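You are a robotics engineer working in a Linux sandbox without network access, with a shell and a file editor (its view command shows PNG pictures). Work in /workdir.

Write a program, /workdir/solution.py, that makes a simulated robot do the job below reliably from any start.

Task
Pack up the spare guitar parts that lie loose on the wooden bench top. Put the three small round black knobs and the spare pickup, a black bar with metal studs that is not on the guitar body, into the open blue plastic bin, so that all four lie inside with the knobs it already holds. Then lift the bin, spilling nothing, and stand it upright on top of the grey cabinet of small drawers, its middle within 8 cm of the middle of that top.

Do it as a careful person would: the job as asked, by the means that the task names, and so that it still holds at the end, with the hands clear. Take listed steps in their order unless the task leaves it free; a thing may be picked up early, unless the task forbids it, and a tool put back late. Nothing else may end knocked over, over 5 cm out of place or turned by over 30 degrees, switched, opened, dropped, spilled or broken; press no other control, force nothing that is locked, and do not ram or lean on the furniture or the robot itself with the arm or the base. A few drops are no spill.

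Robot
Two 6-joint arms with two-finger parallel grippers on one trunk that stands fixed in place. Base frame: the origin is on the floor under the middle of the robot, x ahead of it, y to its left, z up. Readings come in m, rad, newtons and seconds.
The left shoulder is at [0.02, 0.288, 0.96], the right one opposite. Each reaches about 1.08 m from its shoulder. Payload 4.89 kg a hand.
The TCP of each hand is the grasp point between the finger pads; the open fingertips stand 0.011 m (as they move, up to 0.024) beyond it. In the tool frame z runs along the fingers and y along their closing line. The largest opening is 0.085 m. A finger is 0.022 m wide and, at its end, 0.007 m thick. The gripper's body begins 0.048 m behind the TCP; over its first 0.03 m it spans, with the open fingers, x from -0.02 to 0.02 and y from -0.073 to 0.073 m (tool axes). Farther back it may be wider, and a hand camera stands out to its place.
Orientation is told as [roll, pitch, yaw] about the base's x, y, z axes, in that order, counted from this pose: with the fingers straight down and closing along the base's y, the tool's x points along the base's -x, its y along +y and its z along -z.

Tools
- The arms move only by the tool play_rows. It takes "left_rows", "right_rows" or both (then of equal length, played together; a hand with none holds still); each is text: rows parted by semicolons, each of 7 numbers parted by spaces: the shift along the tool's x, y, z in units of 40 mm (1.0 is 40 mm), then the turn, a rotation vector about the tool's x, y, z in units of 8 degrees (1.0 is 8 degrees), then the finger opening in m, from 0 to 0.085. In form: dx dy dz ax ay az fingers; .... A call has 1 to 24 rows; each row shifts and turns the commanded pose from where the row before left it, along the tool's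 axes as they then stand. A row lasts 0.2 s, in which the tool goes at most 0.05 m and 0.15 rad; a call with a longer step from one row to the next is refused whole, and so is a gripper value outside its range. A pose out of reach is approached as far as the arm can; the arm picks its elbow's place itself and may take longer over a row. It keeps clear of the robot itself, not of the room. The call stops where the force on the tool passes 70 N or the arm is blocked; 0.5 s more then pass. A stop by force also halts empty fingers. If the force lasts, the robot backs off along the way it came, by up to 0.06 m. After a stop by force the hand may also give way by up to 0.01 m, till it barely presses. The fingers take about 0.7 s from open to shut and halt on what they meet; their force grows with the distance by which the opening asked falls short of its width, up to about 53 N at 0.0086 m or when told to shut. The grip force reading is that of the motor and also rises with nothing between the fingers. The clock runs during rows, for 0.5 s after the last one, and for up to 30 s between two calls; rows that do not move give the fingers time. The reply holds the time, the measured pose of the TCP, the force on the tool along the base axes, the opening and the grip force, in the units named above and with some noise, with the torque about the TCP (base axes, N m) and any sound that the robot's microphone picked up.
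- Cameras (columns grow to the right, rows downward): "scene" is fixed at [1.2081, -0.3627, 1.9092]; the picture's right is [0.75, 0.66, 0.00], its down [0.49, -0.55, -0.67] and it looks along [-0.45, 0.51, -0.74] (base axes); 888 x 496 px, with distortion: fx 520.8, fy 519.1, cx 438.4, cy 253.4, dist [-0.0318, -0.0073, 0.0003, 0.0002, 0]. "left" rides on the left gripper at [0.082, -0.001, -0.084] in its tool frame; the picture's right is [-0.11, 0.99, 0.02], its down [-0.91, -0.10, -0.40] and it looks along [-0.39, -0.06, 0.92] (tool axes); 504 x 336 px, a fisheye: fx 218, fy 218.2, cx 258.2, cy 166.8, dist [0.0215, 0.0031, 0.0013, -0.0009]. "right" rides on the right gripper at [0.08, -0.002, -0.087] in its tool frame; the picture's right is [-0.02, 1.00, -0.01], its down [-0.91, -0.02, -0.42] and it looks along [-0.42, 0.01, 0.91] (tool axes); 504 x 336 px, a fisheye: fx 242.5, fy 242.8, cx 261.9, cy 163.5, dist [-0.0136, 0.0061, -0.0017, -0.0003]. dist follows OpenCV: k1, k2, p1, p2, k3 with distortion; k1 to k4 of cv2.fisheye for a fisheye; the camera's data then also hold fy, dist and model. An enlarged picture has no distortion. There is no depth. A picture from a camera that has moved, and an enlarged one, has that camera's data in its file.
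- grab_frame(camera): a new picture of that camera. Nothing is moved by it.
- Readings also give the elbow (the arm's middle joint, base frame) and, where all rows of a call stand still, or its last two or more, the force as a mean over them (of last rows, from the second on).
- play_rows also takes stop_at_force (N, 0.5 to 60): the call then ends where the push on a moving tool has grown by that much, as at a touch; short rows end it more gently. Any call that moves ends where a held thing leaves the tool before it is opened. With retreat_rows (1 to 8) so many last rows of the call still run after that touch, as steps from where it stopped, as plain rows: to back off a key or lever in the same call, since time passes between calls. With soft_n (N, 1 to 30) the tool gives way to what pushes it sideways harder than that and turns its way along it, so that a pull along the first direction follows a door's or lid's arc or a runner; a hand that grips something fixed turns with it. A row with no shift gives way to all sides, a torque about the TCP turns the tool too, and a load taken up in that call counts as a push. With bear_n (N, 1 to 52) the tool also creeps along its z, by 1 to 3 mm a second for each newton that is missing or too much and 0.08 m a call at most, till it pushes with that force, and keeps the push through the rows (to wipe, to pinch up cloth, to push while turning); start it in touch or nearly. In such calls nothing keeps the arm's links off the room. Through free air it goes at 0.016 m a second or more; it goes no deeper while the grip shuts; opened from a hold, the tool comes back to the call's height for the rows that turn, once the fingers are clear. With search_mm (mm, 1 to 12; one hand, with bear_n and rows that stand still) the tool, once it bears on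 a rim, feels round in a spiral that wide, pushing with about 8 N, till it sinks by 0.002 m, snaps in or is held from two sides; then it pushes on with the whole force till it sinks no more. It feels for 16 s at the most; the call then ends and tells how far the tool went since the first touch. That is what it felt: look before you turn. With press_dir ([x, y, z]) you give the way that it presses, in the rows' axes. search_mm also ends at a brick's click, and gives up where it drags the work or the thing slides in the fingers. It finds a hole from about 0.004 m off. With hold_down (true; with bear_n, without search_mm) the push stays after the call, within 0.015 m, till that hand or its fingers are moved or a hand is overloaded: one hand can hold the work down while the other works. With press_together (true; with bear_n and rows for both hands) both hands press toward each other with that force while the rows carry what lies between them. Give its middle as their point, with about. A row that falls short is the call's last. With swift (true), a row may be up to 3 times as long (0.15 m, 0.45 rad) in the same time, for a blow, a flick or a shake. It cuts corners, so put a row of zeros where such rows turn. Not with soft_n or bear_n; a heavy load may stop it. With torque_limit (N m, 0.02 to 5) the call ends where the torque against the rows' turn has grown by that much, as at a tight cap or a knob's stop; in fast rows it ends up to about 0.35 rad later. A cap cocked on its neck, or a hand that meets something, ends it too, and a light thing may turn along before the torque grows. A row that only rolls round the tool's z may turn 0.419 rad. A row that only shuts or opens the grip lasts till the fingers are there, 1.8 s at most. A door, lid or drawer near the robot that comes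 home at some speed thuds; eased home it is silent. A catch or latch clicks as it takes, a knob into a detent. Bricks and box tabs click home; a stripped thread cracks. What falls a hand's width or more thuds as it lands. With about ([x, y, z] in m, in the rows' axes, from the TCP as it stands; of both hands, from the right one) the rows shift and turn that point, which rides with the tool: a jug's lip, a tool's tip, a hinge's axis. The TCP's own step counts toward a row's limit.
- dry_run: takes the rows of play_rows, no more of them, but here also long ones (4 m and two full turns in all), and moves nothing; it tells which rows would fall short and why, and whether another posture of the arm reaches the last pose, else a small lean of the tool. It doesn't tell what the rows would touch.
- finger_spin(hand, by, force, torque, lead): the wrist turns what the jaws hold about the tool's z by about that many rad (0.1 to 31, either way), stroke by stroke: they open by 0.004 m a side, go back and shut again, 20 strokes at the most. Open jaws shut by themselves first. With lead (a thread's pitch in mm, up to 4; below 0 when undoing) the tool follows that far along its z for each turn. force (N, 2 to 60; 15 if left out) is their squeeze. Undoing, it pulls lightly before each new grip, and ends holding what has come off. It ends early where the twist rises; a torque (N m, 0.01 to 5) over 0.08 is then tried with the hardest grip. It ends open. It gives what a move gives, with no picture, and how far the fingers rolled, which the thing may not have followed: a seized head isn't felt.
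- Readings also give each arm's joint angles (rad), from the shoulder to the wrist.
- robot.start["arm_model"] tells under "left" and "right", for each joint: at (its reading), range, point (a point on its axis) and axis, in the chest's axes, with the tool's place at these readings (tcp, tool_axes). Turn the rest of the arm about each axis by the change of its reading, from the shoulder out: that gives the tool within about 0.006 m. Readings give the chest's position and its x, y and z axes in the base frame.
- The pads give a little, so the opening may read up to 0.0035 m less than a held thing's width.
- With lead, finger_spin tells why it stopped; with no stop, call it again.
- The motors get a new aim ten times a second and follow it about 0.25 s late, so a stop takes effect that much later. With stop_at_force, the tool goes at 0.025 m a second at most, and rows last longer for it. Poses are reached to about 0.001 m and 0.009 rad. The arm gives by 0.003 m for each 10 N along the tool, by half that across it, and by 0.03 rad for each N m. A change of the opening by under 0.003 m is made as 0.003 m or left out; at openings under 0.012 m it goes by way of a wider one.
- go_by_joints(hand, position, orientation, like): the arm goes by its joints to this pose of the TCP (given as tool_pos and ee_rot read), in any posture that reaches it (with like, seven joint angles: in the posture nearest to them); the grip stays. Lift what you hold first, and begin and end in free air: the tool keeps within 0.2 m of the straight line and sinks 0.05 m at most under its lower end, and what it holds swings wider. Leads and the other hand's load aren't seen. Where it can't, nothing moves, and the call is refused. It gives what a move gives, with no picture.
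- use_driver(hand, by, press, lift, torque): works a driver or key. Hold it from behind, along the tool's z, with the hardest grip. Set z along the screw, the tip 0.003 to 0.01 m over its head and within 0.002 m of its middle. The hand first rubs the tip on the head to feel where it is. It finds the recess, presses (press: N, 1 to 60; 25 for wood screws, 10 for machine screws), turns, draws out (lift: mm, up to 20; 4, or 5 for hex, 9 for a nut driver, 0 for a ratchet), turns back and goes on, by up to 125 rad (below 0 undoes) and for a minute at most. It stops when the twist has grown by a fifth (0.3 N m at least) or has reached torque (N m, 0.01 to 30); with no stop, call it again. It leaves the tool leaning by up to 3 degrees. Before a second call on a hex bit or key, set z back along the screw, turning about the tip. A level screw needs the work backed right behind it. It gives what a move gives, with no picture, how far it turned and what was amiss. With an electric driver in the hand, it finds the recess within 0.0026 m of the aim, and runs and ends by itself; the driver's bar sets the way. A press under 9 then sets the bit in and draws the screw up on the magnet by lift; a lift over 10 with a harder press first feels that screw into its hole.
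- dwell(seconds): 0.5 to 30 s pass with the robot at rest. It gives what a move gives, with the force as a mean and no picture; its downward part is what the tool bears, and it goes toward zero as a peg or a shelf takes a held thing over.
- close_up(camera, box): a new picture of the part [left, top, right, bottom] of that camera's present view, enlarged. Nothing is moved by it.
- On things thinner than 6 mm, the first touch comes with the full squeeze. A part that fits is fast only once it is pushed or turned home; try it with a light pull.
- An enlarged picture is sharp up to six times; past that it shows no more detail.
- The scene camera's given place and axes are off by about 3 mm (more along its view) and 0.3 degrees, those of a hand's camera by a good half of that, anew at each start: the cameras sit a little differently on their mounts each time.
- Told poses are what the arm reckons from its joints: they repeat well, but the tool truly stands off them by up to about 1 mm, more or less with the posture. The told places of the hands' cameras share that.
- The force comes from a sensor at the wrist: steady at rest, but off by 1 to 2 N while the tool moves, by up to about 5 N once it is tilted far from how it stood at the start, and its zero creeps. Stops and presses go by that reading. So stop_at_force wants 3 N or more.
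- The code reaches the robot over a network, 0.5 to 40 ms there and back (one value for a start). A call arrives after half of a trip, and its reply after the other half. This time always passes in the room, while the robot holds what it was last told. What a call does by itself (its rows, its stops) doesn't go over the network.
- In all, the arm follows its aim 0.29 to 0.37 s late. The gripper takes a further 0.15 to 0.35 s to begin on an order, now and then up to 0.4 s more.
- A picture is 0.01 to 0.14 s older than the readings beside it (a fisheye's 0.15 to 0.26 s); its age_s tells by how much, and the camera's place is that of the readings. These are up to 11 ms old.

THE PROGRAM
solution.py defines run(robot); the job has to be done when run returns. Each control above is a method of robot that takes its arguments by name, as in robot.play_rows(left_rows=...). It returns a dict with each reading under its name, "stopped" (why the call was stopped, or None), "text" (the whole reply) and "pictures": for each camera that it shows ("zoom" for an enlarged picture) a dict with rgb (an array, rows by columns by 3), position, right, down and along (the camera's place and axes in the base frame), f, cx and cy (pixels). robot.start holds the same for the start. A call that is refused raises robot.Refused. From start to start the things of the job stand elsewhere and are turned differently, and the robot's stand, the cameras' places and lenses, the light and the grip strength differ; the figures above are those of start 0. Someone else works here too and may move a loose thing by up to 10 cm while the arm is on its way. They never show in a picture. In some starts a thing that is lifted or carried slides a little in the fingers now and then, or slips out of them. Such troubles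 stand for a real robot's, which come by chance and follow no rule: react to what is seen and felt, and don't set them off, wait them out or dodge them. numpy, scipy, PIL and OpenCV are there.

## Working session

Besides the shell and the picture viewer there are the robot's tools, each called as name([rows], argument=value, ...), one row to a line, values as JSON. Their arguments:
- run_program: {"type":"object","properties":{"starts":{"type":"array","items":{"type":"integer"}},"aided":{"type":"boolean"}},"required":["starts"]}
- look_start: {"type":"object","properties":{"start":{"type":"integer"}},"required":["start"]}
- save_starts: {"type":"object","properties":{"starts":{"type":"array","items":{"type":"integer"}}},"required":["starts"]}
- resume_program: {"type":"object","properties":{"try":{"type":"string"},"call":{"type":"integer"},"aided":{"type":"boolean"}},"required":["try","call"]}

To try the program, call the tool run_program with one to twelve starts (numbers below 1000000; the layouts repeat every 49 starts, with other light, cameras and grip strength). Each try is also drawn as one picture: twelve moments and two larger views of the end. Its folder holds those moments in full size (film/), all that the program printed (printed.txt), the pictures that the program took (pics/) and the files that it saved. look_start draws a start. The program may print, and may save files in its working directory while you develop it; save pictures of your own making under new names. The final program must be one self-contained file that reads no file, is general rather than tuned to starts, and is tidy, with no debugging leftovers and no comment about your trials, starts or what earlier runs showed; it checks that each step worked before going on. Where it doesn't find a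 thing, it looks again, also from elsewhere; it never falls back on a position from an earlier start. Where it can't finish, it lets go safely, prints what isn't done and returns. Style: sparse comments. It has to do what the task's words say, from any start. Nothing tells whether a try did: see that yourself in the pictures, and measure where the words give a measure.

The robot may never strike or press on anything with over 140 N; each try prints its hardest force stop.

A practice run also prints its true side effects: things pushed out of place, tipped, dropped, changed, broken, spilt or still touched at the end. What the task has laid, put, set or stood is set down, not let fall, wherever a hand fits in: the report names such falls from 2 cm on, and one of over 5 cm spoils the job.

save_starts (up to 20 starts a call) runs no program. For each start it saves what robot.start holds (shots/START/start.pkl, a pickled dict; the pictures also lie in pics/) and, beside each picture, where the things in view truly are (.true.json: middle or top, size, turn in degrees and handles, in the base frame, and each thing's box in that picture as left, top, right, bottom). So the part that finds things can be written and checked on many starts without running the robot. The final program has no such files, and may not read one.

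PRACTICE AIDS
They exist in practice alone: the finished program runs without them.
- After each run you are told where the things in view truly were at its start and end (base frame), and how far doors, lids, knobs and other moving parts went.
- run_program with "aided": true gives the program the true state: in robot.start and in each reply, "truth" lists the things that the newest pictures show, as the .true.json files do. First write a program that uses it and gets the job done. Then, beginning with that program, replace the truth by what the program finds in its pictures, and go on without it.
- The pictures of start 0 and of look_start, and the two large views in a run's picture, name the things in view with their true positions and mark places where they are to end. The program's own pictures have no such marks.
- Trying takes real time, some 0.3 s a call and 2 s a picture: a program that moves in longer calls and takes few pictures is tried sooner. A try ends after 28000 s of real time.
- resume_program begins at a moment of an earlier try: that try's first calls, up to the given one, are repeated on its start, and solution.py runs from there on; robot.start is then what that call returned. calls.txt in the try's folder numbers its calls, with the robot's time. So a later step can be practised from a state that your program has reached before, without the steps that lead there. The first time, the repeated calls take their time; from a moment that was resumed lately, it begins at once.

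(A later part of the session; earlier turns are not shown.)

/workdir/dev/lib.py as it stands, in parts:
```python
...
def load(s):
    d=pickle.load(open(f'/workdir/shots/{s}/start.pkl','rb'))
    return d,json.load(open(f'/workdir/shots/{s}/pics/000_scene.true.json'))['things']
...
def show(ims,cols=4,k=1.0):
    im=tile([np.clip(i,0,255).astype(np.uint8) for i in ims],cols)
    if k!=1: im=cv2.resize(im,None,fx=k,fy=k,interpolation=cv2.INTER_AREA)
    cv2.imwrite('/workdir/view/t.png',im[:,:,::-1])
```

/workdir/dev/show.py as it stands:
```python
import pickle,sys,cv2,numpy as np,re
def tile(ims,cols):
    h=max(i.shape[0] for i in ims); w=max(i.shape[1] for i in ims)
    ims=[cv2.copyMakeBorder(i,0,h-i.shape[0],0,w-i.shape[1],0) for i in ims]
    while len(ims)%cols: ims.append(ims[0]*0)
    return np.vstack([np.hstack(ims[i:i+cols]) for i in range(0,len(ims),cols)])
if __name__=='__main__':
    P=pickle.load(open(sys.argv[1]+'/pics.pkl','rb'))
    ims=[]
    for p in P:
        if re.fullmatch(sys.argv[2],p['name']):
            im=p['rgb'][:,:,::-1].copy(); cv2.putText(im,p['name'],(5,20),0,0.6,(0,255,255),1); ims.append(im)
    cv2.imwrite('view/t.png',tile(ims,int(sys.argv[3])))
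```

View /workdir/view/t.png

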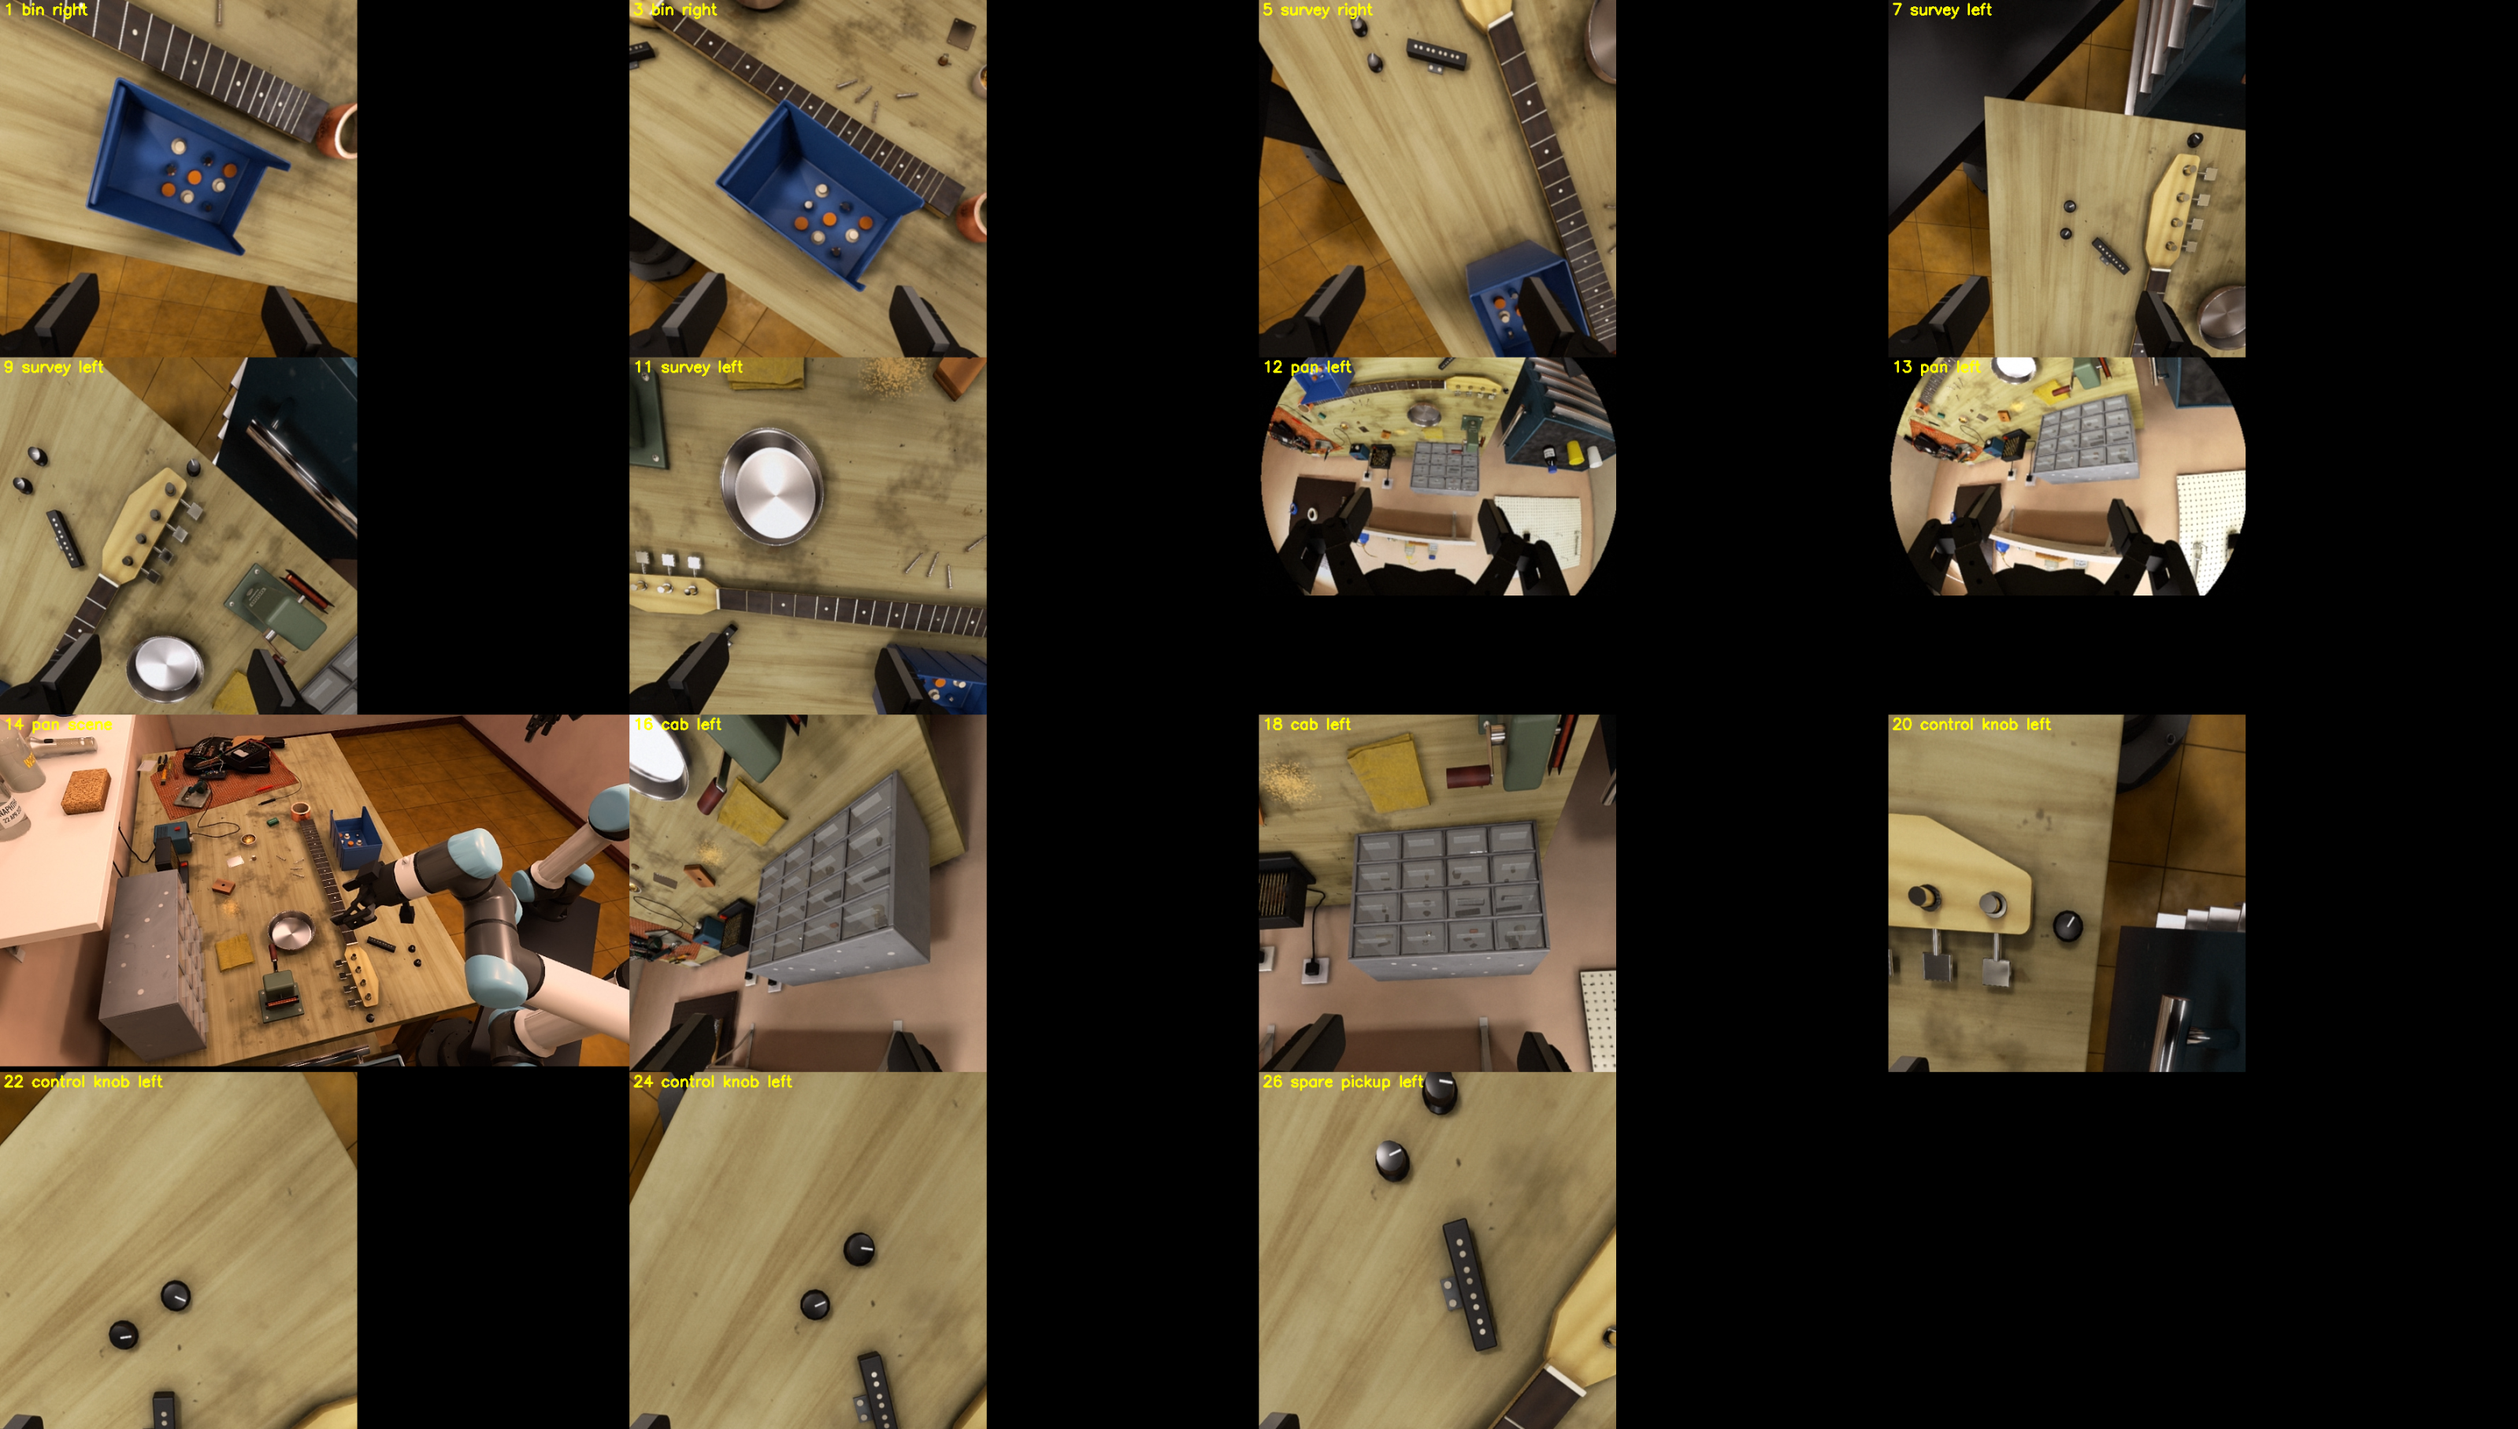

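run_program(starts=[1,4,6,7,10,12,15,19,23,26,31,35], aided=true)

```text
start 1: the program ran to its end; ended at 63 s after 46 calls; force stops 0; side effects: none; picture: runs/007_start1/film.png
truly, at the start (base frame, m): control knob middle [0.442, 0.133, 0.82], turned 99.0 degrees; knob bin middle [0.626, -0.129, 0.872], turned -107.0 degrees; control knob middle [0.33, 0.159, 0.82], turned -138.0 degrees; control knob middle [0.567, 0.114, 0.82], turned -21.0 degrees; spare pickup middle [0.397, 0.078, 0.821], turned 94.0 degrees; parts cabinet top top [0.97, 0.633, 1.098], turned -44.0 degrees
truly, at the end (base frame, m): control knob middle [0.442, 0.133, 0.82], turned 99.0 degrees; knob bin middle [0.626, -0.129, 0.872], turned -107.0 degrees; control knob middle [0.33, 0.159, 0.82], turned -138.0 degrees; control knob middle [0.567, 0.114, 0.82], turned -21.0 degrees; spare pickup middle [0.397, 0.078, 0.821], turned 94.0 degrees; parts cabinet top top [0.97, 0.633, 1.098], turned -44.0 degrees; dome knob middle [0.574, -0.073, 0.826], turned -107.0 degrees; skirted knob middle [0.556, -0.111, 0.823], turned -60.0 degrees; skirted knob middle [0.611, -0.087, 0.823], turned 34.0 degrees; barrel knob middle [0.542, -0.138, 0.823], turned -13.0 degrees; barrel knob middle [0.603, -0.123, 0.823], turned 81.0 degrees; barrel knob middle [0.645, -0.099, 0.823], turned 175.0 degrees; dome knob middle [0.585, -0.152, 0.826], turned 128.0 degrees; dome knob middle [0.644, -0.132, 0.826], turned -138.0 degrees; E tuning key middle [0.623, 0.302, 0.824], turned to -0.0 degrees (shut 0.0, open 360.0); skirted knob middle [0.632, -0.168, 0.823], turned -91.0 degrees
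truly, parts that move: G tuning key turns from 0 (shut) to 360 (open) degrees: -0 at the start, -0 to -0 on the way, -0 at the end; D tuning key turns from 0 (shut) to 360 (open) degrees: -0 at the start, -0 to -0 on the way, -0 at the end; A tuning key turns from 0 (shut) to 360 (open) degrees: -0 at the start, -0 to -0 on the way, -0 at the end; E tuning key turns from 0 (shut) to 360 (open) degrees: -0 at the start, -0 to -0 on the way, -0 at the end; winder crank turns from 0 (shut) to 360 (open) degrees: 0 at the start, 0 to 0 on the way, 0 at the end; winder bobbin turns from 0 (shut) to 360 (open) degrees: 0 at the start, 0 to 0 on the way, 0 at the end; top second parts cabinet drawer slides from 0 (shut) to 119 (open) mm: 0 at the start, 0 to 0 on the way, 0 at the end; top third parts cabinet drawer slides from 0 (shut) to 119 (open) mm: 0 at the start, 0 to 0 on the way, 0 at the end

start 4: the program ran to its end; ended at 62 s after 45 calls; force stops 0; side effects: none; picture: runs/007_start4/film.png
truly, at the start (base frame, m): control knob middle [0.393, 0.201, 0.912], turned -117.0 degrees; knob bin middle [0.825, -0.171, 0.97], turned -157.0 degrees; control knob middle [0.395, 0.356, 0.912], turned -92.0 degrees; control knob middle [0.493, 0.257, 0.912], turned -64.0 degrees; spare pickup middle [0.512, 0.101, 0.913], turned -106.0 degrees; parts cabinet top top [0.981, 0.756, 1.22], turned -40.0 degrees
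truly, at the end (base frame, m): control knob middle [0.393, 0.201, 0.912], turned -117.0 degrees; knob bin middle [0.825, -0.171, 0.97], turned -157.0 degrees; control knob middle [0.395, 0.356, 0.912], turned -92.0 degrees; control knob middle [0.493, 0.257, 0.912], turned -64.0 degrees; spare pickup middle [0.512, 0.101, 0.913], turned -106.0 degrees; parts cabinet top top [0.981, 0.756, 1.22], turned -40.0 degrees; bass neck middle [0.789, 0.145, 0.925], turned -40.0 degrees; E tuning key middle [0.615, 0.373, 0.916], turned to -0.0 degrees (shut 0.0, open 360.0); A tuning key middle [0.579, 0.403, 0.916], turned to -0.0 degrees (shut 0.0, open 360.0); D tuning key middle [0.543, 0.432, 0.916], turned to -0.0 degrees (shut 0.0, open 360.0); barrel knob middle [0.814, -0.147, 0.915], turned 31.0 degrees; skirted knob middle [0.849, -0.128, 0.915], turned -16.0 degrees; G tuning key middle [0.507, 0.462, 0.916], turned to -0.0 degrees (shut 0.0, open 360.0); skirted knob middle [0.796, -0.204, 0.915], turned -141.0 degrees; dome knob middle [0.835, -0.189, 0.918], turned 172.0 degrees; barrel knob middle [0.864, -0.166, 0.915], turned 125.0 degrees
truly, parts that move: E tuning key turns from 0 (shut) to 360 (open) degrees: -0 at the start, -0 to -0 on the way, -0 at the end; A tuning key turns from 0 (shut) to 360 (open) degrees: -0 at the start, -0 to -0 on the way, -0 at the end; D tuning key turns from 0 (shut) to 360 (open) degrees: -0 at the start, -0 to -0 on the way, -0 at the end; G tuning key turns from 0 (shut) to 360 (open) degrees: -0 at the start, -0 to -0 on the way, -0 at the end; winder crank turns from 0 (shut) to 360 (open) degrees: 0 at the start, 0 to 0 on the way, 0 at the end; winder bobbin turns from 0 (shut) to 360 (open) degrees: 0 at the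 start, 0 to 0 on the way, 0 at the end; top left parts cabinet drawer slides from 0 (shut) to 132 (open) mm: 0 at the start, 0 to 0 on the way, 0 at the end

start 6: the program crashed; ended at 14 s after 5 calls; force stops 0; side effects: none; picture: runs/007_start6/film.png
truly, at the start (base frame, m): control knob middle [0.445, 0.083, 0.922], turned 98.0 degrees; knob bin middle [0.702, -0.097, 0.981], turned -35.0 degrees; control knob middle [0.37, 0.107, 0.922], turned 101.0 degrees; control knob middle [0.444, 0.196, 0.922], turned -116.0 degrees; spare pickup middle [0.501, -0.068, 0.923], turned -2.0 degrees; parts cabinet top top [1.013, 0.713, 1.236], turned -45.0 degrees
truly, at the end (base frame, m): control knob middle [0.445, 0.083, 0.922], turned 98.0 degrees; knob bin middle [0.702, -0.097, 0.981], turned -35.0 degrees; control knob middle [0.37, 0.107, 0.922], turned 101.0 degrees; control knob middle [0.444, 0.196, 0.922], turned -116.0 degrees; spare pickup middle [0.501, -0.068, 0.923], turned -2.0 degrees; parts cabinet top top [1.013, 0.713, 1.236], turned -45.0 degrees; cap middle [0.405, 0.776, 1.173], turned -94.0 degrees; bottle of fretboard oil middle [0.405, 0.776, 1.106], turned -94.0 degrees; winder crank middle [0.739, 0.532, 1.075], turned to 0.0 degrees (shut 0.0, open 360.0); winder bobbin middle [0.66, 0.611, 1.032], turned to 0.0 degrees (shut 0.0, open 360.0)
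truly, parts that move: winder crank turns from 0 (shut) to 360 (open) degrees: 0 at the start, 0 to 0 on the way, 0 at the end; winder bobbin turns from 0 (shut) to 360 (open) degrees: 0 at the start, 0 to 0 on the way, 0 at the end
   [14 bin] play_rows stopped in row 20 (left hand): the arm was blocked; the commanded pose is now the measured one {'the left upper arm leant on something, up to 46 N': '', 'stops so far': 1, 'stopped in row 20 (left hand)': 'the arm was blocked; the commanded pose is now the measured one'}
Traceback (most recent call last):
  File "solution.py", line 615, in run
    try: collect(rec)
         ~~~~~~~^^^^^
  File "solution.py", line 630, in collect
    mid=b.to_world([0,0,BIN_RIM]); a=look(mid,-UP+sg*0.35*np.cross(UP,unit(mid*[1,1,0])),0.3,z0+0.2); a.zoom(mid,0.19)
                                     ~~~~^^^^^^^^^^^^^^^^^^^^^^^^^^^^^^^^^^^^^^^^^^^^^^^^^^^^^^^^^^^
  File "solution.py", line 627, in look
    use(a); a.travel(p,z0+0.2); return a
    ~~~^^^
  File "solution.py", line 624, in use
    if np.linalg.norm(o.pose[:3]-p[:3])>0.03: o.travel(p,z0+0.2)
                                              ~~~~~~~~^^^^^^^^^^
  File "solution.py", line 541, in travel
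    self.go(at_height(self.pose, top), at_height(pose, top), pose, **options)
    ~~~~~~~^^^^^^^^^^^^^^^^^^^^^^^^^^^^^^^^^^^^^^^^^^^^^^^^^^^^^^^^^^^^^^^^^^
  File "solution.py", line 536, in go
    raise Setback(f"the {self.name} arm did not arrive ({self.reading['stopped'] or 'out of reach'})")
<run_path>.Setback: the left arm did not arrive (stopped in row 20 (left hand): the arm was blocked; the commanded pose is now the measured one)

start 7: the program ran to its end; ended at 65 s after 46 calls; force stops 0; side effects: none; picture: runs/007_start7/film.png
truly, at the start (base frame, m): control knob middle [0.327, 0.054, 0.895], turned -140.0 degrees; knob bin middle [0.605, -0.175, 0.952], turned -64.0 degrees; control knob middle [0.256, 0.194, 0.895], turned 117.0 degrees; control knob middle [0.407, -0.066, 0.895], turned 169.0 degrees; spare pickup middle [0.546, 0.055, 0.896], turned 40.0 degrees; parts cabinet top top [0.989, 0.622, 1.201], turned -47.0 degrees
truly, at the end (base frame, m): control knob middle [0.327, 0.054, 0.895], turned -140.0 degrees; knob bin middle [0.605, -0.175, 0.952], turned -64.0 degrees; control knob middle [0.256, 0.194, 0.895], turned 117.0 degrees; control knob middle [0.407, -0.066, 0.895], turned 169.0 degrees; spare pickup middle [0.546, 0.055, 0.896], turned 40.0 degrees; parts cabinet top top [0.989, 0.622, 1.201], turned -47.0 degrees; bass neck middle [0.725, 0.041, 0.908], turned -47.0 degrees; barrel knob middle [0.599, -0.137, 0.897], turned -142.0 degrees; skirted knob middle [0.561, -0.153, 0.898], turned 77.0 degrees; dome knob middle [0.622, -0.164, 0.9], turned -95.0 degrees; dome knob middle [0.521, -0.169, 0.9], turned -64.0 degrees; E tuning key middle [0.579, 0.29, 0.899], turned to -0.0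 degrees (shut 0.0, open 360.0); barrel knob middle [0.582, -0.188, 0.897], turned 124.0 degrees; skirted knob middle [0.639, -0.203, 0.898], turned -48.0 degrees; skirted knob middle [0.535, -0.213, 0.898], turned -17.0 degrees; dome knob middle [0.589, -0.224, 0.9], turned 171.0 degrees
truly, parts that move: D tuning key turns from 0 (shut) to 360 (open) degrees: -0 at the start, -0 to -0 on the way, -0 at the end; G tuning key turns from 0 (shut) to 360 (open) degrees: -0 at the start, -0 to -0 on the way, -0 at the end; A tuning key turns from 0 (shut) to 360 (open) degrees: -0 at the start, -0 to -0 on the way, -0 at the end; E tuning key turns from 0 (shut) to 360 (open) degrees: -0 at the start, -0 to -0 on the way, -0 at the end; winder crank turns from 0 (shut) to 360 (open) degrees: 0 at the start, 0 to 0 on the way, 0 at the end; winder bobbin turns from 0 (shut) to 360 (open) degrees: 0 at the start, 0 to 0 on the way, 0 at the end; top left parts cabinet drawer slides from 0 (shut) to 131 (open) mm: 0 at the start, 0 to 0 on the way, 0 at the end

start 10: the program ran to its end; ended at 65 s after 47 calls; force stops 0; side effects: none; picture: runs/007_start10/film.png
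truly, at the start (base frame, m): control knob middle [0.415, 0.225, 0.897], turned 34.0 degrees; knob bin middle [0.766, -0.112, 0.954], turned -147.0 degrees; control knob middle [0.486, 0.172, 0.897], turned 43.0 degrees; control knob middle [0.404, 0.127, 0.897], turned -16.0 degrees; spare pickup middle [0.482, -0.026, 0.898], turned -53.0 degrees; parts cabinet top top [0.997, 0.696, 1.203], turned -42.0 degrees
truly, at the end (base frame, m): control knob middle [0.415, 0.225, 0.897], turned 34.0 degrees; knob bin middle [0.766, -0.112, 0.954], turned -147.0 degrees; control knob middle [0.486, 0.172, 0.897], turned 43.0 degrees; control knob middle [0.404, 0.127, 0.897], turned -16.0 degrees; spare pickup middle [0.482, -0.026, 0.898], turned -53.0 degrees; parts cabinet top top [0.997, 0.696, 1.203], turned -42.0 degrees; skirted knob middle [0.72, -0.048, 0.9], turned -100.0 degrees; dome knob middle [0.716, -0.103, 0.903], turned 88.0 degrees; barrel knob middle [0.751, -0.091, 0.899], turned 41.0 degrees; dome knob middle [0.762, -0.029, 0.903], turned -147.0 degrees; skirted knob middle [0.743, -0.15, 0.9], turned -131.0 degrees; skirted knob middle [0.783, -0.067, 0.9], turned -6.0 degrees; dome knob middle [0.779, -0.128, 0.903], turned -178.0 degrees; barrel knob middle [0.803, -0.101, 0.899], turned 135.0 degrees; bass neck middle [0.781, 0.096, 0.91], turned -42.0 degrees; E tuning key middle [0.618, 0.329, 0.901], turned to -0.0 degrees (shut 0.0, open 360.0)
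truly, parts that move: E tuning key turns from 0 (shut) to 360 (open) degrees: -0 at the start, -0 to -0 on the way, -0 at the end; A tuning key turns from 0 (shut) to 360 (open) degrees: -0 at the start, -0 to -0 on the way, -0 at the end; D tuning key turns from 0 (shut) to 360 (open) degrees: -0 at the start, -0 to -0 on the way, -0 at the end; G tuning key turns from 0 (shut) to 360 (open) degrees: -0 at the start, -0 to -0 on the way, -0 at the end; winder crank turns from 0 (shut) to 360 (open) degrees: 0 at the start, 0 to 0 on the way, 0 at the end; winder bobbin turns from 0 (shut) to 360 (open) degrees: 0 at the start, 0 to 0 on the way, 0 at the end; top left parts cabinet drawer slides from 0 (shut) to 131 (open) mm: 0 at the start, 0 to 0 on the way, 0 at the end

start 12: the program ran to its end; ended at 67 s after 46 calls; force stops 0; side effects: none; picture: runs/007_start12/film.png
truly, at the start (base frame, m): control knob middle [0.386, 0.313, 0.914], turned 120.0 degrees; knob bin middle [0.673, -0.002, 0.972], turned -35.0 degrees; control knob middle [0.358, 0.115, 0.914], turned -124.0 degrees; control knob middle [0.464, 0.101, 0.914], turned -54.0 degrees; spare pickup middle [0.508, 0.064, 0.915], turned 56.0 degrees; parts cabinet top top [1.0, 0.776, 1.222], turned -39.0 degrees
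truly, at the end (base frame, m): control knob middle [0.386, 0.313, 0.914], turned 120.0 degrees; knob bin middle [0.673, -0.002, 0.972], turned -35.0 degrees; control knob middle [0.358, 0.115, 0.914], turned -124.0 degrees; control knob middle [0.464, 0.101, 0.914], turned -54.0 degrees; spare pickup middle [0.508, 0.064, 0.915], turned 56.0 degrees; parts cabinet top top [1.0, 0.776, 1.222], turned -39.0 degrees; barrel knob middle [0.649, 0.029, 0.917], turned -113.0 degrees; skirted knob middle [0.624, -0.003, 0.917], turned 106.0 degrees; dome knob middle [0.684, 0.017, 0.92], turned -66.0 degrees; barrel knob middle [0.659, -0.024, 0.917], turned 153.0 degrees; skirted knob middle [0.63, -0.069, 0.917], turned 12.0 degrees; dome knob middle [0.684, -0.052, 0.92], turned -160.0 degrees; skirted knob middle [0.717, -0.009, 0.917], turned -19.0 degrees; barrel knob middle [0.654, -0.093, 0.917], turned 59.0 degrees; bass neck middle [0.811, 0.163, 0.927], turned -39.0 degrees; E tuning key middle [0.634, 0.391, 0.918], turned to -0.0 degrees (shut 0.0, open 360.0)
truly, parts that move: E tuning key turns from 0 (shut) to 360 (open) degrees: -0 at the start, -0 to -0 on the way, -0 at the end; A tuning key turns from 0 (shut) to 360 (open) degrees: -0 at the start, -0 to -0 on the way, -0 at the end; D tuning key turns from 0 (shut) to 360 (open) degrees: -0 at the start, -0 to -0 on the way, -0 at the end; G tuning key turns from 0 (shut) to 360 (open) degrees: -0 at the start, -0 to -0 on the way, -0 at the end; winder crank turns from 0 (shut) to 360 (open) degrees: 0 at the start, 0 to 0 on the way, 0 at the end; winder bobbin turns from 0 (shut) to 360 (open) degrees: 0 at the start, 0 to 0 on the way, 0 at the end; top left parts cabinet drawer slides from 0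 (shut) to 132 (open) mm: 0 at the start, 0 to 0 on the way, 0 at the end

start 15: the program ran to its end; ended at 51 s after 43 calls; force stops 0; side effects: none; picture: runs/007_start15/film.png
truly, at the start (base frame, m): control knob middle [0.428, 0.36, 0.837], turned 24.0 degrees; knob bin middle [0.722, -0.077, 0.89], turned -62.0 degrees; control knob middle [0.571, 0.163, 0.837], turned 69.0 degrees; control knob middle [0.449, 0.111, 0.837], turned -148.0 degrees; spare pickup middle [0.508, 0.194, 0.838], turned -128.0 degrees; parts cabinet top top [0.976, 0.685, 1.121], turned -42.0 degrees
truly, at the end (base frame, m): control knob middle [0.428, 0.36, 0.837], turned 24.0 degrees; knob bin middle [0.722, -0.077, 0.89], turned -62.0 degrees; control knob middle [0.571, 0.163, 0.837], turned 69.0 degrees; control knob middle [0.449, 0.111, 0.837], turned -148.0 degrees; spare pickup middle [0.508, 0.194, 0.838], turned -128.0 degrees; parts cabinet top top [0.976, 0.685, 1.121], turned -42.0 degrees; E tuning key middle [0.62, 0.349, 0.841], turned to -0.0 degrees (shut 0.0, open 360.0); A tuning key middle [0.588, 0.378, 0.841], turned to -0.0 degrees (shut 0.0, open 360.0); D tuning key middle [0.556, 0.407, 0.841], turned to -0.0 degrees (shut 0.0, open 360.0); G tuning key middle [0.524, 0.437, 0.841], turned to -0.0 degrees (shut 0.0, open 360.0); winder crank middle [0.734, 0.51, 0.976], turned to 0.0 degrees (shut 0.0, open 360.0); bass neck middle [0.771, 0.13, 0.849], turned -42.0 degrees; screw dish middle [0.828, 0.322, 0.85], turned 13.0 degrees; dome knob middle [0.645, -0.073, 0.842], turned -62.0 degrees; skirted knob middle [0.682, -0.057, 0.84], turned 79.0 degrees; barrel knob middle [0.716, -0.041, 0.839], turned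 -140.0 degrees
truly, parts that move: E tuning key turns from 0 (shut) to 360 (open) degrees: -0 at the start, -0 to -0 on the way, -0 at the end; A tuning key turns from 0 (shut) to 360 (open) degrees: -0 at the start, -0 to -0 on the way, -0 at the end; D tuning key turns from 0 (shut) to 360 (open) degrees: -0 at the start, -0 to -0 on the way, -0 at the end; G tuning key turns from 0 (shut) to 360 (open) degrees: -0 at the start, -0 to -0 on the way, -0 at the end; winder crank turns from 0 (shut) to 360 (open) degrees: 0 at the start, 0 to 0 on the way, 0 at the end; winder bobbin turns from 0 (shut) to 360 (open) degrees: 0 at the start, 0 to 0 on the way, 0 at the end; top second parts cabinet drawer slides from 0 (shut) to 122 (open) mm: 0 at the start, 0 to 0 on the way, 0 at the end; top left parts cabinet drawer slides from 0 (shut) to 122 (open) mm: 0 at the start, 0 to 0 on the way, 0 at the end

start 19: the program ran to its end; ended at 62 s after 45 calls; force stops 0; side effects: none; picture: runs/007_start19/film.png
truly, at the start (base frame, m): control knob middle [0.572, 0.434, 0.839], turned 148.0 degrees; knob bin middle [0.691, -0.053, 0.892], turned 49.0 degrees; control knob middle [0.468, 0.187, 0.839], turned -59.0 degrees; control knob middle [0.422, 0.123, 0.839], turned 75.0 degrees; spare pickup middle [0.402, 0.069, 0.84], turned 133.0 degrees; parts cabinet top top [0.968, 0.701, 1.124], turned -43.0 degrees
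truly, at the end (base frame, m): control knob middle [0.572, 0.434, 0.839], turned 148.0 degrees; knob bin middle [0.691, -0.053, 0.892], turned 49.0 degrees; control knob middle [0.468, 0.187, 0.839], turned -59.0 degrees; control knob middle [0.422, 0.123, 0.839], turned 75.0 degrees; spare pickup middle [0.402, 0.069, 0.84], turned 133.0 degrees; parts cabinet top top [0.968, 0.701, 1.124], turned -43.0 degrees; dome knob middle [0.676, -0.042, 0.844], turned 18.0 degrees; barrel knob middle [0.661, -0.073, 0.841], turned -29.0 degrees; skirted knob middle [0.702, -0.014, 0.842], turned 65.0 degrees; skirted knob middle [0.688, -0.098, 0.842], turned -170.0 degrees; barrel knob middle [0.71, -0.068, 0.841], turned -123.0 degrees; dome knob middle [0.739, -0.048, 0.844], turned -76.0 degrees; dome knob middle [0.717, -0.127, 0.844], turned 49.0 degrees; E tuning key middle [0.614, 0.36, 0.843], turned to -0.0 degrees (shut 0.0, open 360.0); bass neck middle [0.759, 0.146, 0.851], turned -43.0 degrees; skirted knob middle [0.75, -0.099, 0.842], turned 96.0 degrees
truly, parts that move: E tuning key turns from 0 (shut) to 360 (open) degrees: -0 at the start, -0 to -0 on the way, -0 at the end; A tuning key turns from 0 (shut) to 360 (open) degrees: -0 at the start, -0 to -0 on the way, -0 at the end; D tuning key turns from 0 (shut) to 360 (open) degrees: -0 at the start, -0 to -0 on the way, -0 at the end; G tuning key turns from 0 (shut) to 360 (open) degrees: -0 at the start, -0 to -0 on the way, -0 at the end; winder crank turns from 0 (shut) to 360 (open) degrees: 0 at the start, 0 to 0 on the way, 0 at the end; winder bobbin turns from 0 (shut) to 360 (open) degrees: 0 at the start, 0 to 0 on the way, 0 at the end; top second parts cabinet drawer slides from 0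 (shut) to 122 (open) mm: 0 at the start, 0 to 0 on the way, 0 at the end; top left parts cabinet drawer slides from 0 (shut) to 122 (open) mm: 0 at the start, 0 to 0 on the way, 0 at the end

start 23: the program ran to its end; ended at 62 s after 45 calls; force stops 0; side effects: none; picture: runs/007_start23/film.png
truly, at the start (base frame, m): control knob middle [0.643, 0.307, 0.883], turned -70.0 degrees; knob bin middle [0.566, -0.112, 0.939], turned 32.0 degrees; control knob middle [0.387, 0.219, 0.883], turned -153.0 degrees; control knob middle [0.514, 0.063, 0.883], turned 15.0 degrees; spare pickup middle [0.437, 0.13, 0.884], turned -21.0 degrees; parts cabinet top top [0.982, 0.668, 1.183], turned -44.0 degrees
truly, at the end (base frame, m): control knob middle [0.643, 0.307, 0.883], turned -70.0 degrees; knob bin middle [0.566, -0.112, 0.939], turned 32.0 degrees; control knob middle [0.387, 0.219, 0.883], turned -153.0 degrees; control knob middle [0.514, 0.063, 0.883], turned 15.0 degrees; spare pickup middle [0.437, 0.13, 0.884], turned -21.0 degrees; parts cabinet top top [0.982, 0.668, 1.183], turned -44.0 degrees; skirted knob middle [0.589, -0.075, 0.886], turned 48.0 degrees; dome knob middle [0.553, -0.095, 0.889], turned 1.0 degrees; E tuning key middle [0.597, 0.324, 0.887], turned to -0.0 degrees (shut 0.0, open 360.0); barrel knob middle [0.529, -0.121, 0.886], turned -46.0 degrees; A tuning key middle [0.564, 0.356, 0.887], turned to -0.0 degrees (shut 0.0, open 360.0); barrel knob middle [0.58, -0.132, 0.886], turned -140.0 degrees; dome knob middle [0.615, -0.121, 0.889], turned -93.0 degrees; D tuning key middle [0.532, 0.387, 0.887], turned to -0.0 degrees (shut 0.0, open 360.0); skirted knob middle [0.549, -0.156,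 0.886], turned 173.0 degrees; bass neck middle [0.746, 0.09, 0.896], turned -44.0 degrees
truly, parts that move: E tuning key turns from 0 (shut) to 360 (open) degrees: -0 at the start, -0 to -0 on the way, -0 at the end; A tuning key turns from 0 (shut) to 360 (open) degrees: -0 at the start, -0 to -0 on the way, -0 at the end; D tuning key turns from 0 (shut) to 360 (open) degrees: -0 at the start, -0 to -0 on the way, -0 at the end; G tuning key turns from 0 (shut) to 360 (open) degrees: -0 at the start, -0 to -0 on the way, -0 at the end; winder crank turns from 0 (shut) to 360 (open) degrees: 0 at the start, 0 to 0 on the way, 0 at the end; winder bobbin turns from 0 (shut) to 360 (open) degrees: 0 at the start, 0 to 0 on the way, 0 at the end; top second parts cabinet drawer slides from 0 (shut) to 128 (open) mm: 0 at the start, 0 to 0 on the way, 0 at the end; top left parts cabinet drawer slides from 0 (shut) to 128 (open) mm: 0 at the start, 0 to 0 on the way, 0 at the end

start 26: the program ran to its end; ended at 50 s after 44 calls; force stops 0; side effects: none; picture: runs/007_start26/film.png
truly, at the start (base frame, m): control knob middle [0.464, 0.708, 0.928], turned 87.0 degrees; knob bin middle [0.985, 0.273, 0.986], turned -117.0 degrees; control knob middle [0.386, 0.389, 0.928], turned 15.0 degrees; control knob middle [0.542, 0.366, 0.928], turned 108.0 degrees; spare pickup middle [0.736, 0.411, 0.929], turned -22.0 degrees; parts cabinet top top [0.645, 1.167, 1.24], turned -4.0 degrees
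truly, at the end (base frame, m): control knob middle [0.464, 0.708, 0.928], turned 87.0 degrees; knob bin middle [0.985, 0.273, 0.986], turned -117.0 degrees; control knob middle [0.386, 0.389, 0.928], turned 15.0 degrees; control knob middle [0.542, 0.366, 0.928], turned 108.0 degrees; spare pickup middle [0.736, 0.411, 0.929], turned -22.0 degrees; parts cabinet top top [0.645, 1.167, 1.24], turned -4.0 degrees; bass neck middle [0.853, 0.551, 0.941], turned -4.0 degrees; skirted knob middle [0.976, 0.322, 0.931], turned 24.0 degrees; barrel knob middle [0.961, 0.284, 0.931], turned 71.0 degrees; dome knob middle [0.935, 0.255, 0.934], turned 118.0 degrees; dome knob middle [1.005, 0.265, 0.934], turned -148.0 degrees; skirted knob middle [0.984, 0.228, 0.931], turned -101.0 degrees; E tuning key middle [0.578, 0.632, 0.932], turned to -0.0 degrees (shut 0.0, open 360.0); neck screw middle [1.011, 0.638, 0.922], turned 111.0 degrees; A tuning key middle [0.532, 0.635, 0.932], turned to -0.0 degrees (shut 0.0, open 360.0); neck screw middle [1.052, 0.66, 0.922], turned 75.0 degrees
truly, parts that move: E tuning key turns from 0 (shut) to 360 (open) degrees: -0 at the start, -0 to -0 on the way, -0 at the end; G tuning key turns from 0 (shut) to 360 (open) degrees: -0 at the start, -0 to -0 on the way, -0 at the end; D tuning key turns from 0 (shut) to 360 (open) degrees: -0 at the start, -0 to -0 on the way, -0 at the end; A tuning key turns from 0 (shut) to 360 (open) degrees: -0 at the start, -0 to -0 on the way, -0 at the end; winder crank turns from 0 (shut) to 360 (open) degrees: 0 at the start, 0 to 0 on the way, 0 at the end; winder bobbin turns from 0 (shut) to 360 (open) degrees: 0 at the start, 0 to 0 on the way, 0 at the end; top left parts cabinet drawer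 slides from 0 (shut) to 134 (open) mm: 0 at the start, 0 to 0 on the way, 0 at the end; second left parts cabinet drawer slides from 0 (shut) to 134 (open) mm: 0 at the start, 0 to 0 on the way, 0 at the end

start 31: the program ran to its end; ended at 63 s after 45 calls; force stops 0; side effects: none; picture: runs/007_start31/film.png
truly, at the start (base frame, m): control knob middle [0.391, 0.12, 0.913], turned -25.0 degrees; knob bin middle [0.62, -0.143, 0.971], turned 129.0 degrees; control knob middle [0.362, 0.015, 0.913], turned -138.0 degrees; control knob middle [0.588, 0.025, 0.913], turned 68.0 degrees; spare pickup middle [0.483, 0.017, 0.914], turned 22.0 degrees; parts cabinet top top [1.017, 0.632, 1.222], turned -47.0 degrees
truly, at the end (base frame, m): control knob middle [0.391, 0.12, 0.913], turned -25.0 degrees; knob bin middle [0.62, -0.143, 0.971], turned 129.0 degrees; control knob middle [0.362, 0.015, 0.913], turned -138.0 degrees; control knob middle [0.588, 0.025, 0.913], turned 68.0 degrees; spare pickup middle [0.483, 0.017, 0.914], turned 22.0 degrees; parts cabinet top top [1.017, 0.632, 1.222], turned -47.0 degrees; dome knob middle [0.624, -0.091, 0.919], turned 4.0 degrees; barrel knob middle [0.663, -0.06, 0.916], turned -137.0 degrees; skirted knob middle [0.58, -0.124, 0.916], turned 145.0 degrees; barrel knob middle [0.64, -0.125, 0.916], turned -43.0 degrees; skirted knob middle [0.68, -0.089, 0.916], turned 176.0 degrees; dome knob middle [0.606, -0.158, 0.919], turned 98.0 degrees; skirted knob middle [0.668, -0.155, 0.916], turned -90.0 degrees; barrel knob middle [0.635, -0.179, 0.916], turned 51.0 degrees; dome knob middle [0.704, -0.129, 0.919], turned 129.0 degrees; bass neck middle [0.752, 0.045, 0.926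], turned -47.0 degrees
truly, parts that move: E tuning key turns from 0 (shut) to 360 (open) degrees: -0 at the start, -0 to -0 on the way, -0 at the end; A tuning key turns from 0 (shut) to 360 (open) degrees: -0 at the start, -0 to -0 on the way, -0 at the end; D tuning key turns from 0 (shut) to 360 (open) degrees: -0 at the start, -0 to -0 on the way, -0 at the end; G tuning key turns from 0 (shut) to 360 (open) degrees: -0 at the start, -0 to -0 on the way, -0 at the end; winder crank turns from 0 (shut) to 360 (open) degrees: 0 at the start, 0 to 0 on the way, 0 at the end; winder bobbin turns from 0 (shut) to 360 (open) degrees: 0 at the start, 0 to 0 on the way, 0 at the end; top left parts cabinet drawer slides from 0 (shut) to 132 (open) mm: 0 at the start, 0 to 0 on the way, 0 at the end

start 35: the program ran to its end; ended at 55 s after 43 calls; force stops 0; side effects: none; picture: runs/007_start35/film.png
truly, at the start (base frame, m): control knob middle [0.27, 0.222, 0.901], turned 121.0 degrees; knob bin middle [0.767, -0.217, 0.958], turned 85.0 degrees; control knob middle [0.515, 0.158, 0.901], turned -56.0 degrees; control knob middle [0.536, -0.033, 0.901], turned -166.0 degrees; spare pickup middle [0.331, 0.028, 0.902], turned 138.0 degrees; parts cabinet top top [0.966, 0.662, 1.206], turned -42.0 degrees
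truly, at the end (base frame, m): control knob middle [0.27, 0.222, 0.901], turned 121.0 degrees; knob bin middle [0.767, -0.217, 0.958], turned 85.0 degrees; control knob middle [0.515, 0.158, 0.901], turned -56.0 degrees; control knob middle [0.536, -0.033, 0.901], turned -166.0 degrees; spare pickup middle [0.331, 0.028, 0.902], turned 138.0 degrees; parts cabinet top top [0.966, 0.662, 1.206], turned -42.0 degrees; E tuning key middle [0.587, 0.296, 0.905], turned to -0.0 degrees (shut 0.0, open 360.0); A tuning key middle [0.553, 0.327, 0.905], turned to -0.0 degrees (shut 0.0, open 360.0); D tuning key middle [0.519, 0.358, 0.905], turned to -0.0 degrees (shut 0.0, open 360.0); G tuning key middle [0.485, 0.389, 0.905], turned to -0.0 degrees (shut 0.0, open 360.0); bass neck middle [0.749, 0.064, 0.914], turned -42.0 degrees
truly, parts that move: winder bobbin turns from 0 (shut) to 360 (open) degrees: 0 at the start, 0 to 0 on the way, 0 at the end; E tuning key turns from 0 (shut) to 360 (open) degrees: -0 at the start, -0 to -0 on the way, -0 at the end; A tuning key turns from 0 (shut) to 360 (open) degrees: -0 at the start, -0 to -0 on the way, -0 at the end; D tuning key turns from 0 (shut) to 360 (open) degrees: -0 at the start, -0 to -0 on the way, -0 at the end; G tuning key turns from 0 (shut) to 360 (open) degrees: -0 at the start, -0 to -0 on the way, -0 at the end; winder crank turns from 0 (shut) to 360 (open) degrees: 0 at the start, 0 to 0 on the way, 0 at the end; top left parts cabinet drawer slides from 0 (shut) to 131 (open) mm: 0 at the start, 0 to 0 on the way, 0 at the end
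```

```bash
cd /workdir && ls runs/007_start6/film; cut -c1-300 runs/007_start6/calls.txt | tail -3
```

```text
00_0s.png
01_0s.png
02_0s.png
03_9s.png
04_9s.png
05_9s.png
06_9s.png
07_9s.png
08_9s.png
09_14s.png
10_14s.png
11_14s.png
3 9.5 s grab_frame
4 9.5 s close_up
5 14.0 s play_rows
```

View /workdir/runs/007_start6/film.png

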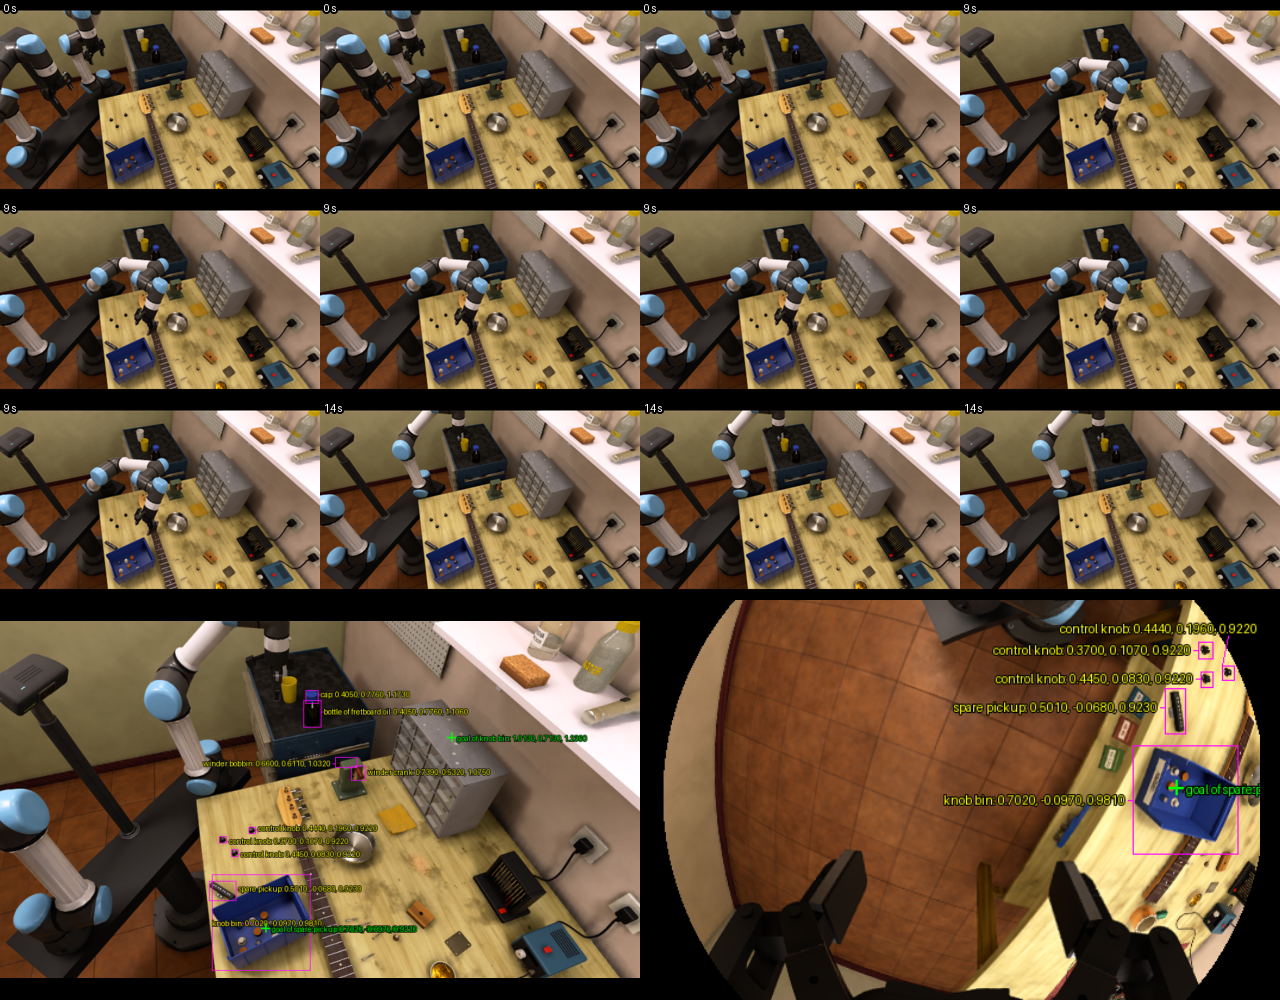

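```bash
cd /workdir/dev && cat > t4.py <<'EOF'
from lib import *
d,th=load(6)
m=d['arm_model']['left']
print(np.round(m['point'],3)+d['chest position']); print(np.round(m['axis'],2)); print(m['at'],m['range'])
a=cv2.imread('../runs/007_start6/film/11_14s.png')[:,:,::-1]; b=cv2.imread('../runs/007_start6/film/00_0s.png')[:,:,::-1]; c=cv2.imread('../runs/007_start6/film/05_9s.png')[:,:,::-1]
print(a.shape)
show([cv2.resize(x[0:330,100:560],None,fx=1.5,fy=1.5,interpolation=cv2.INTER_CUBIC)*1.5 for x in(b,c,a)],3)
EOF
python t4.py; cat ../runs/007_start6/printed.txt | head
```

```text
[[0.0601 0.4199 0.9601]
 [0.0191 0.2879 0.9601]
 [0.0191 0.2879 0.9601]
 [0.0311 0.4219 1.3841]
 [0.2781 0.3439 1.6781]
 [0.2401 0.2229 1.6781]
 [0.3361 0.1929 1.5781]]
[[ 0.    0.   -1.  ]
 [ 0.3   0.95  0.  ]
 [ 0.    0.    0.  ]
 [ 0.3   0.95  0.  ]
 [-0.3  -0.95  0.  ]
 [ 0.95 -0.3   0.  ]
 [-0.    0.    1.  ]]
[0.30299, -0.06754, 0.0, 0.79081, 0.72553, 1.57149, 0.30194] [[-2.96706, 2.96706], [-1.65806, 1.95477], [0.0, 0.0], [0.03491, 2.86234], [-1.15192, 4.76475], [-2.96706, 2.96706], [-3.05433, 3.05433]]
(400, 640, 3)
   [14 bin] play_rows stopped in row 20 (left hand): the arm was blocked; the commanded pose is now the measured one {'the left upper arm leant on something, up to 46 N': '', 'stops so far': 1, 'stopped in row 20 (left hand)': 'the arm was blocked; the commanded pose is now the measured one'}
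Traceback (most recent call last):
  File "solution.py", line 615, in run
    try: collect(rec)
         ~~~~~~~^^^^^
  File "solution.py", line 630, in collect
```

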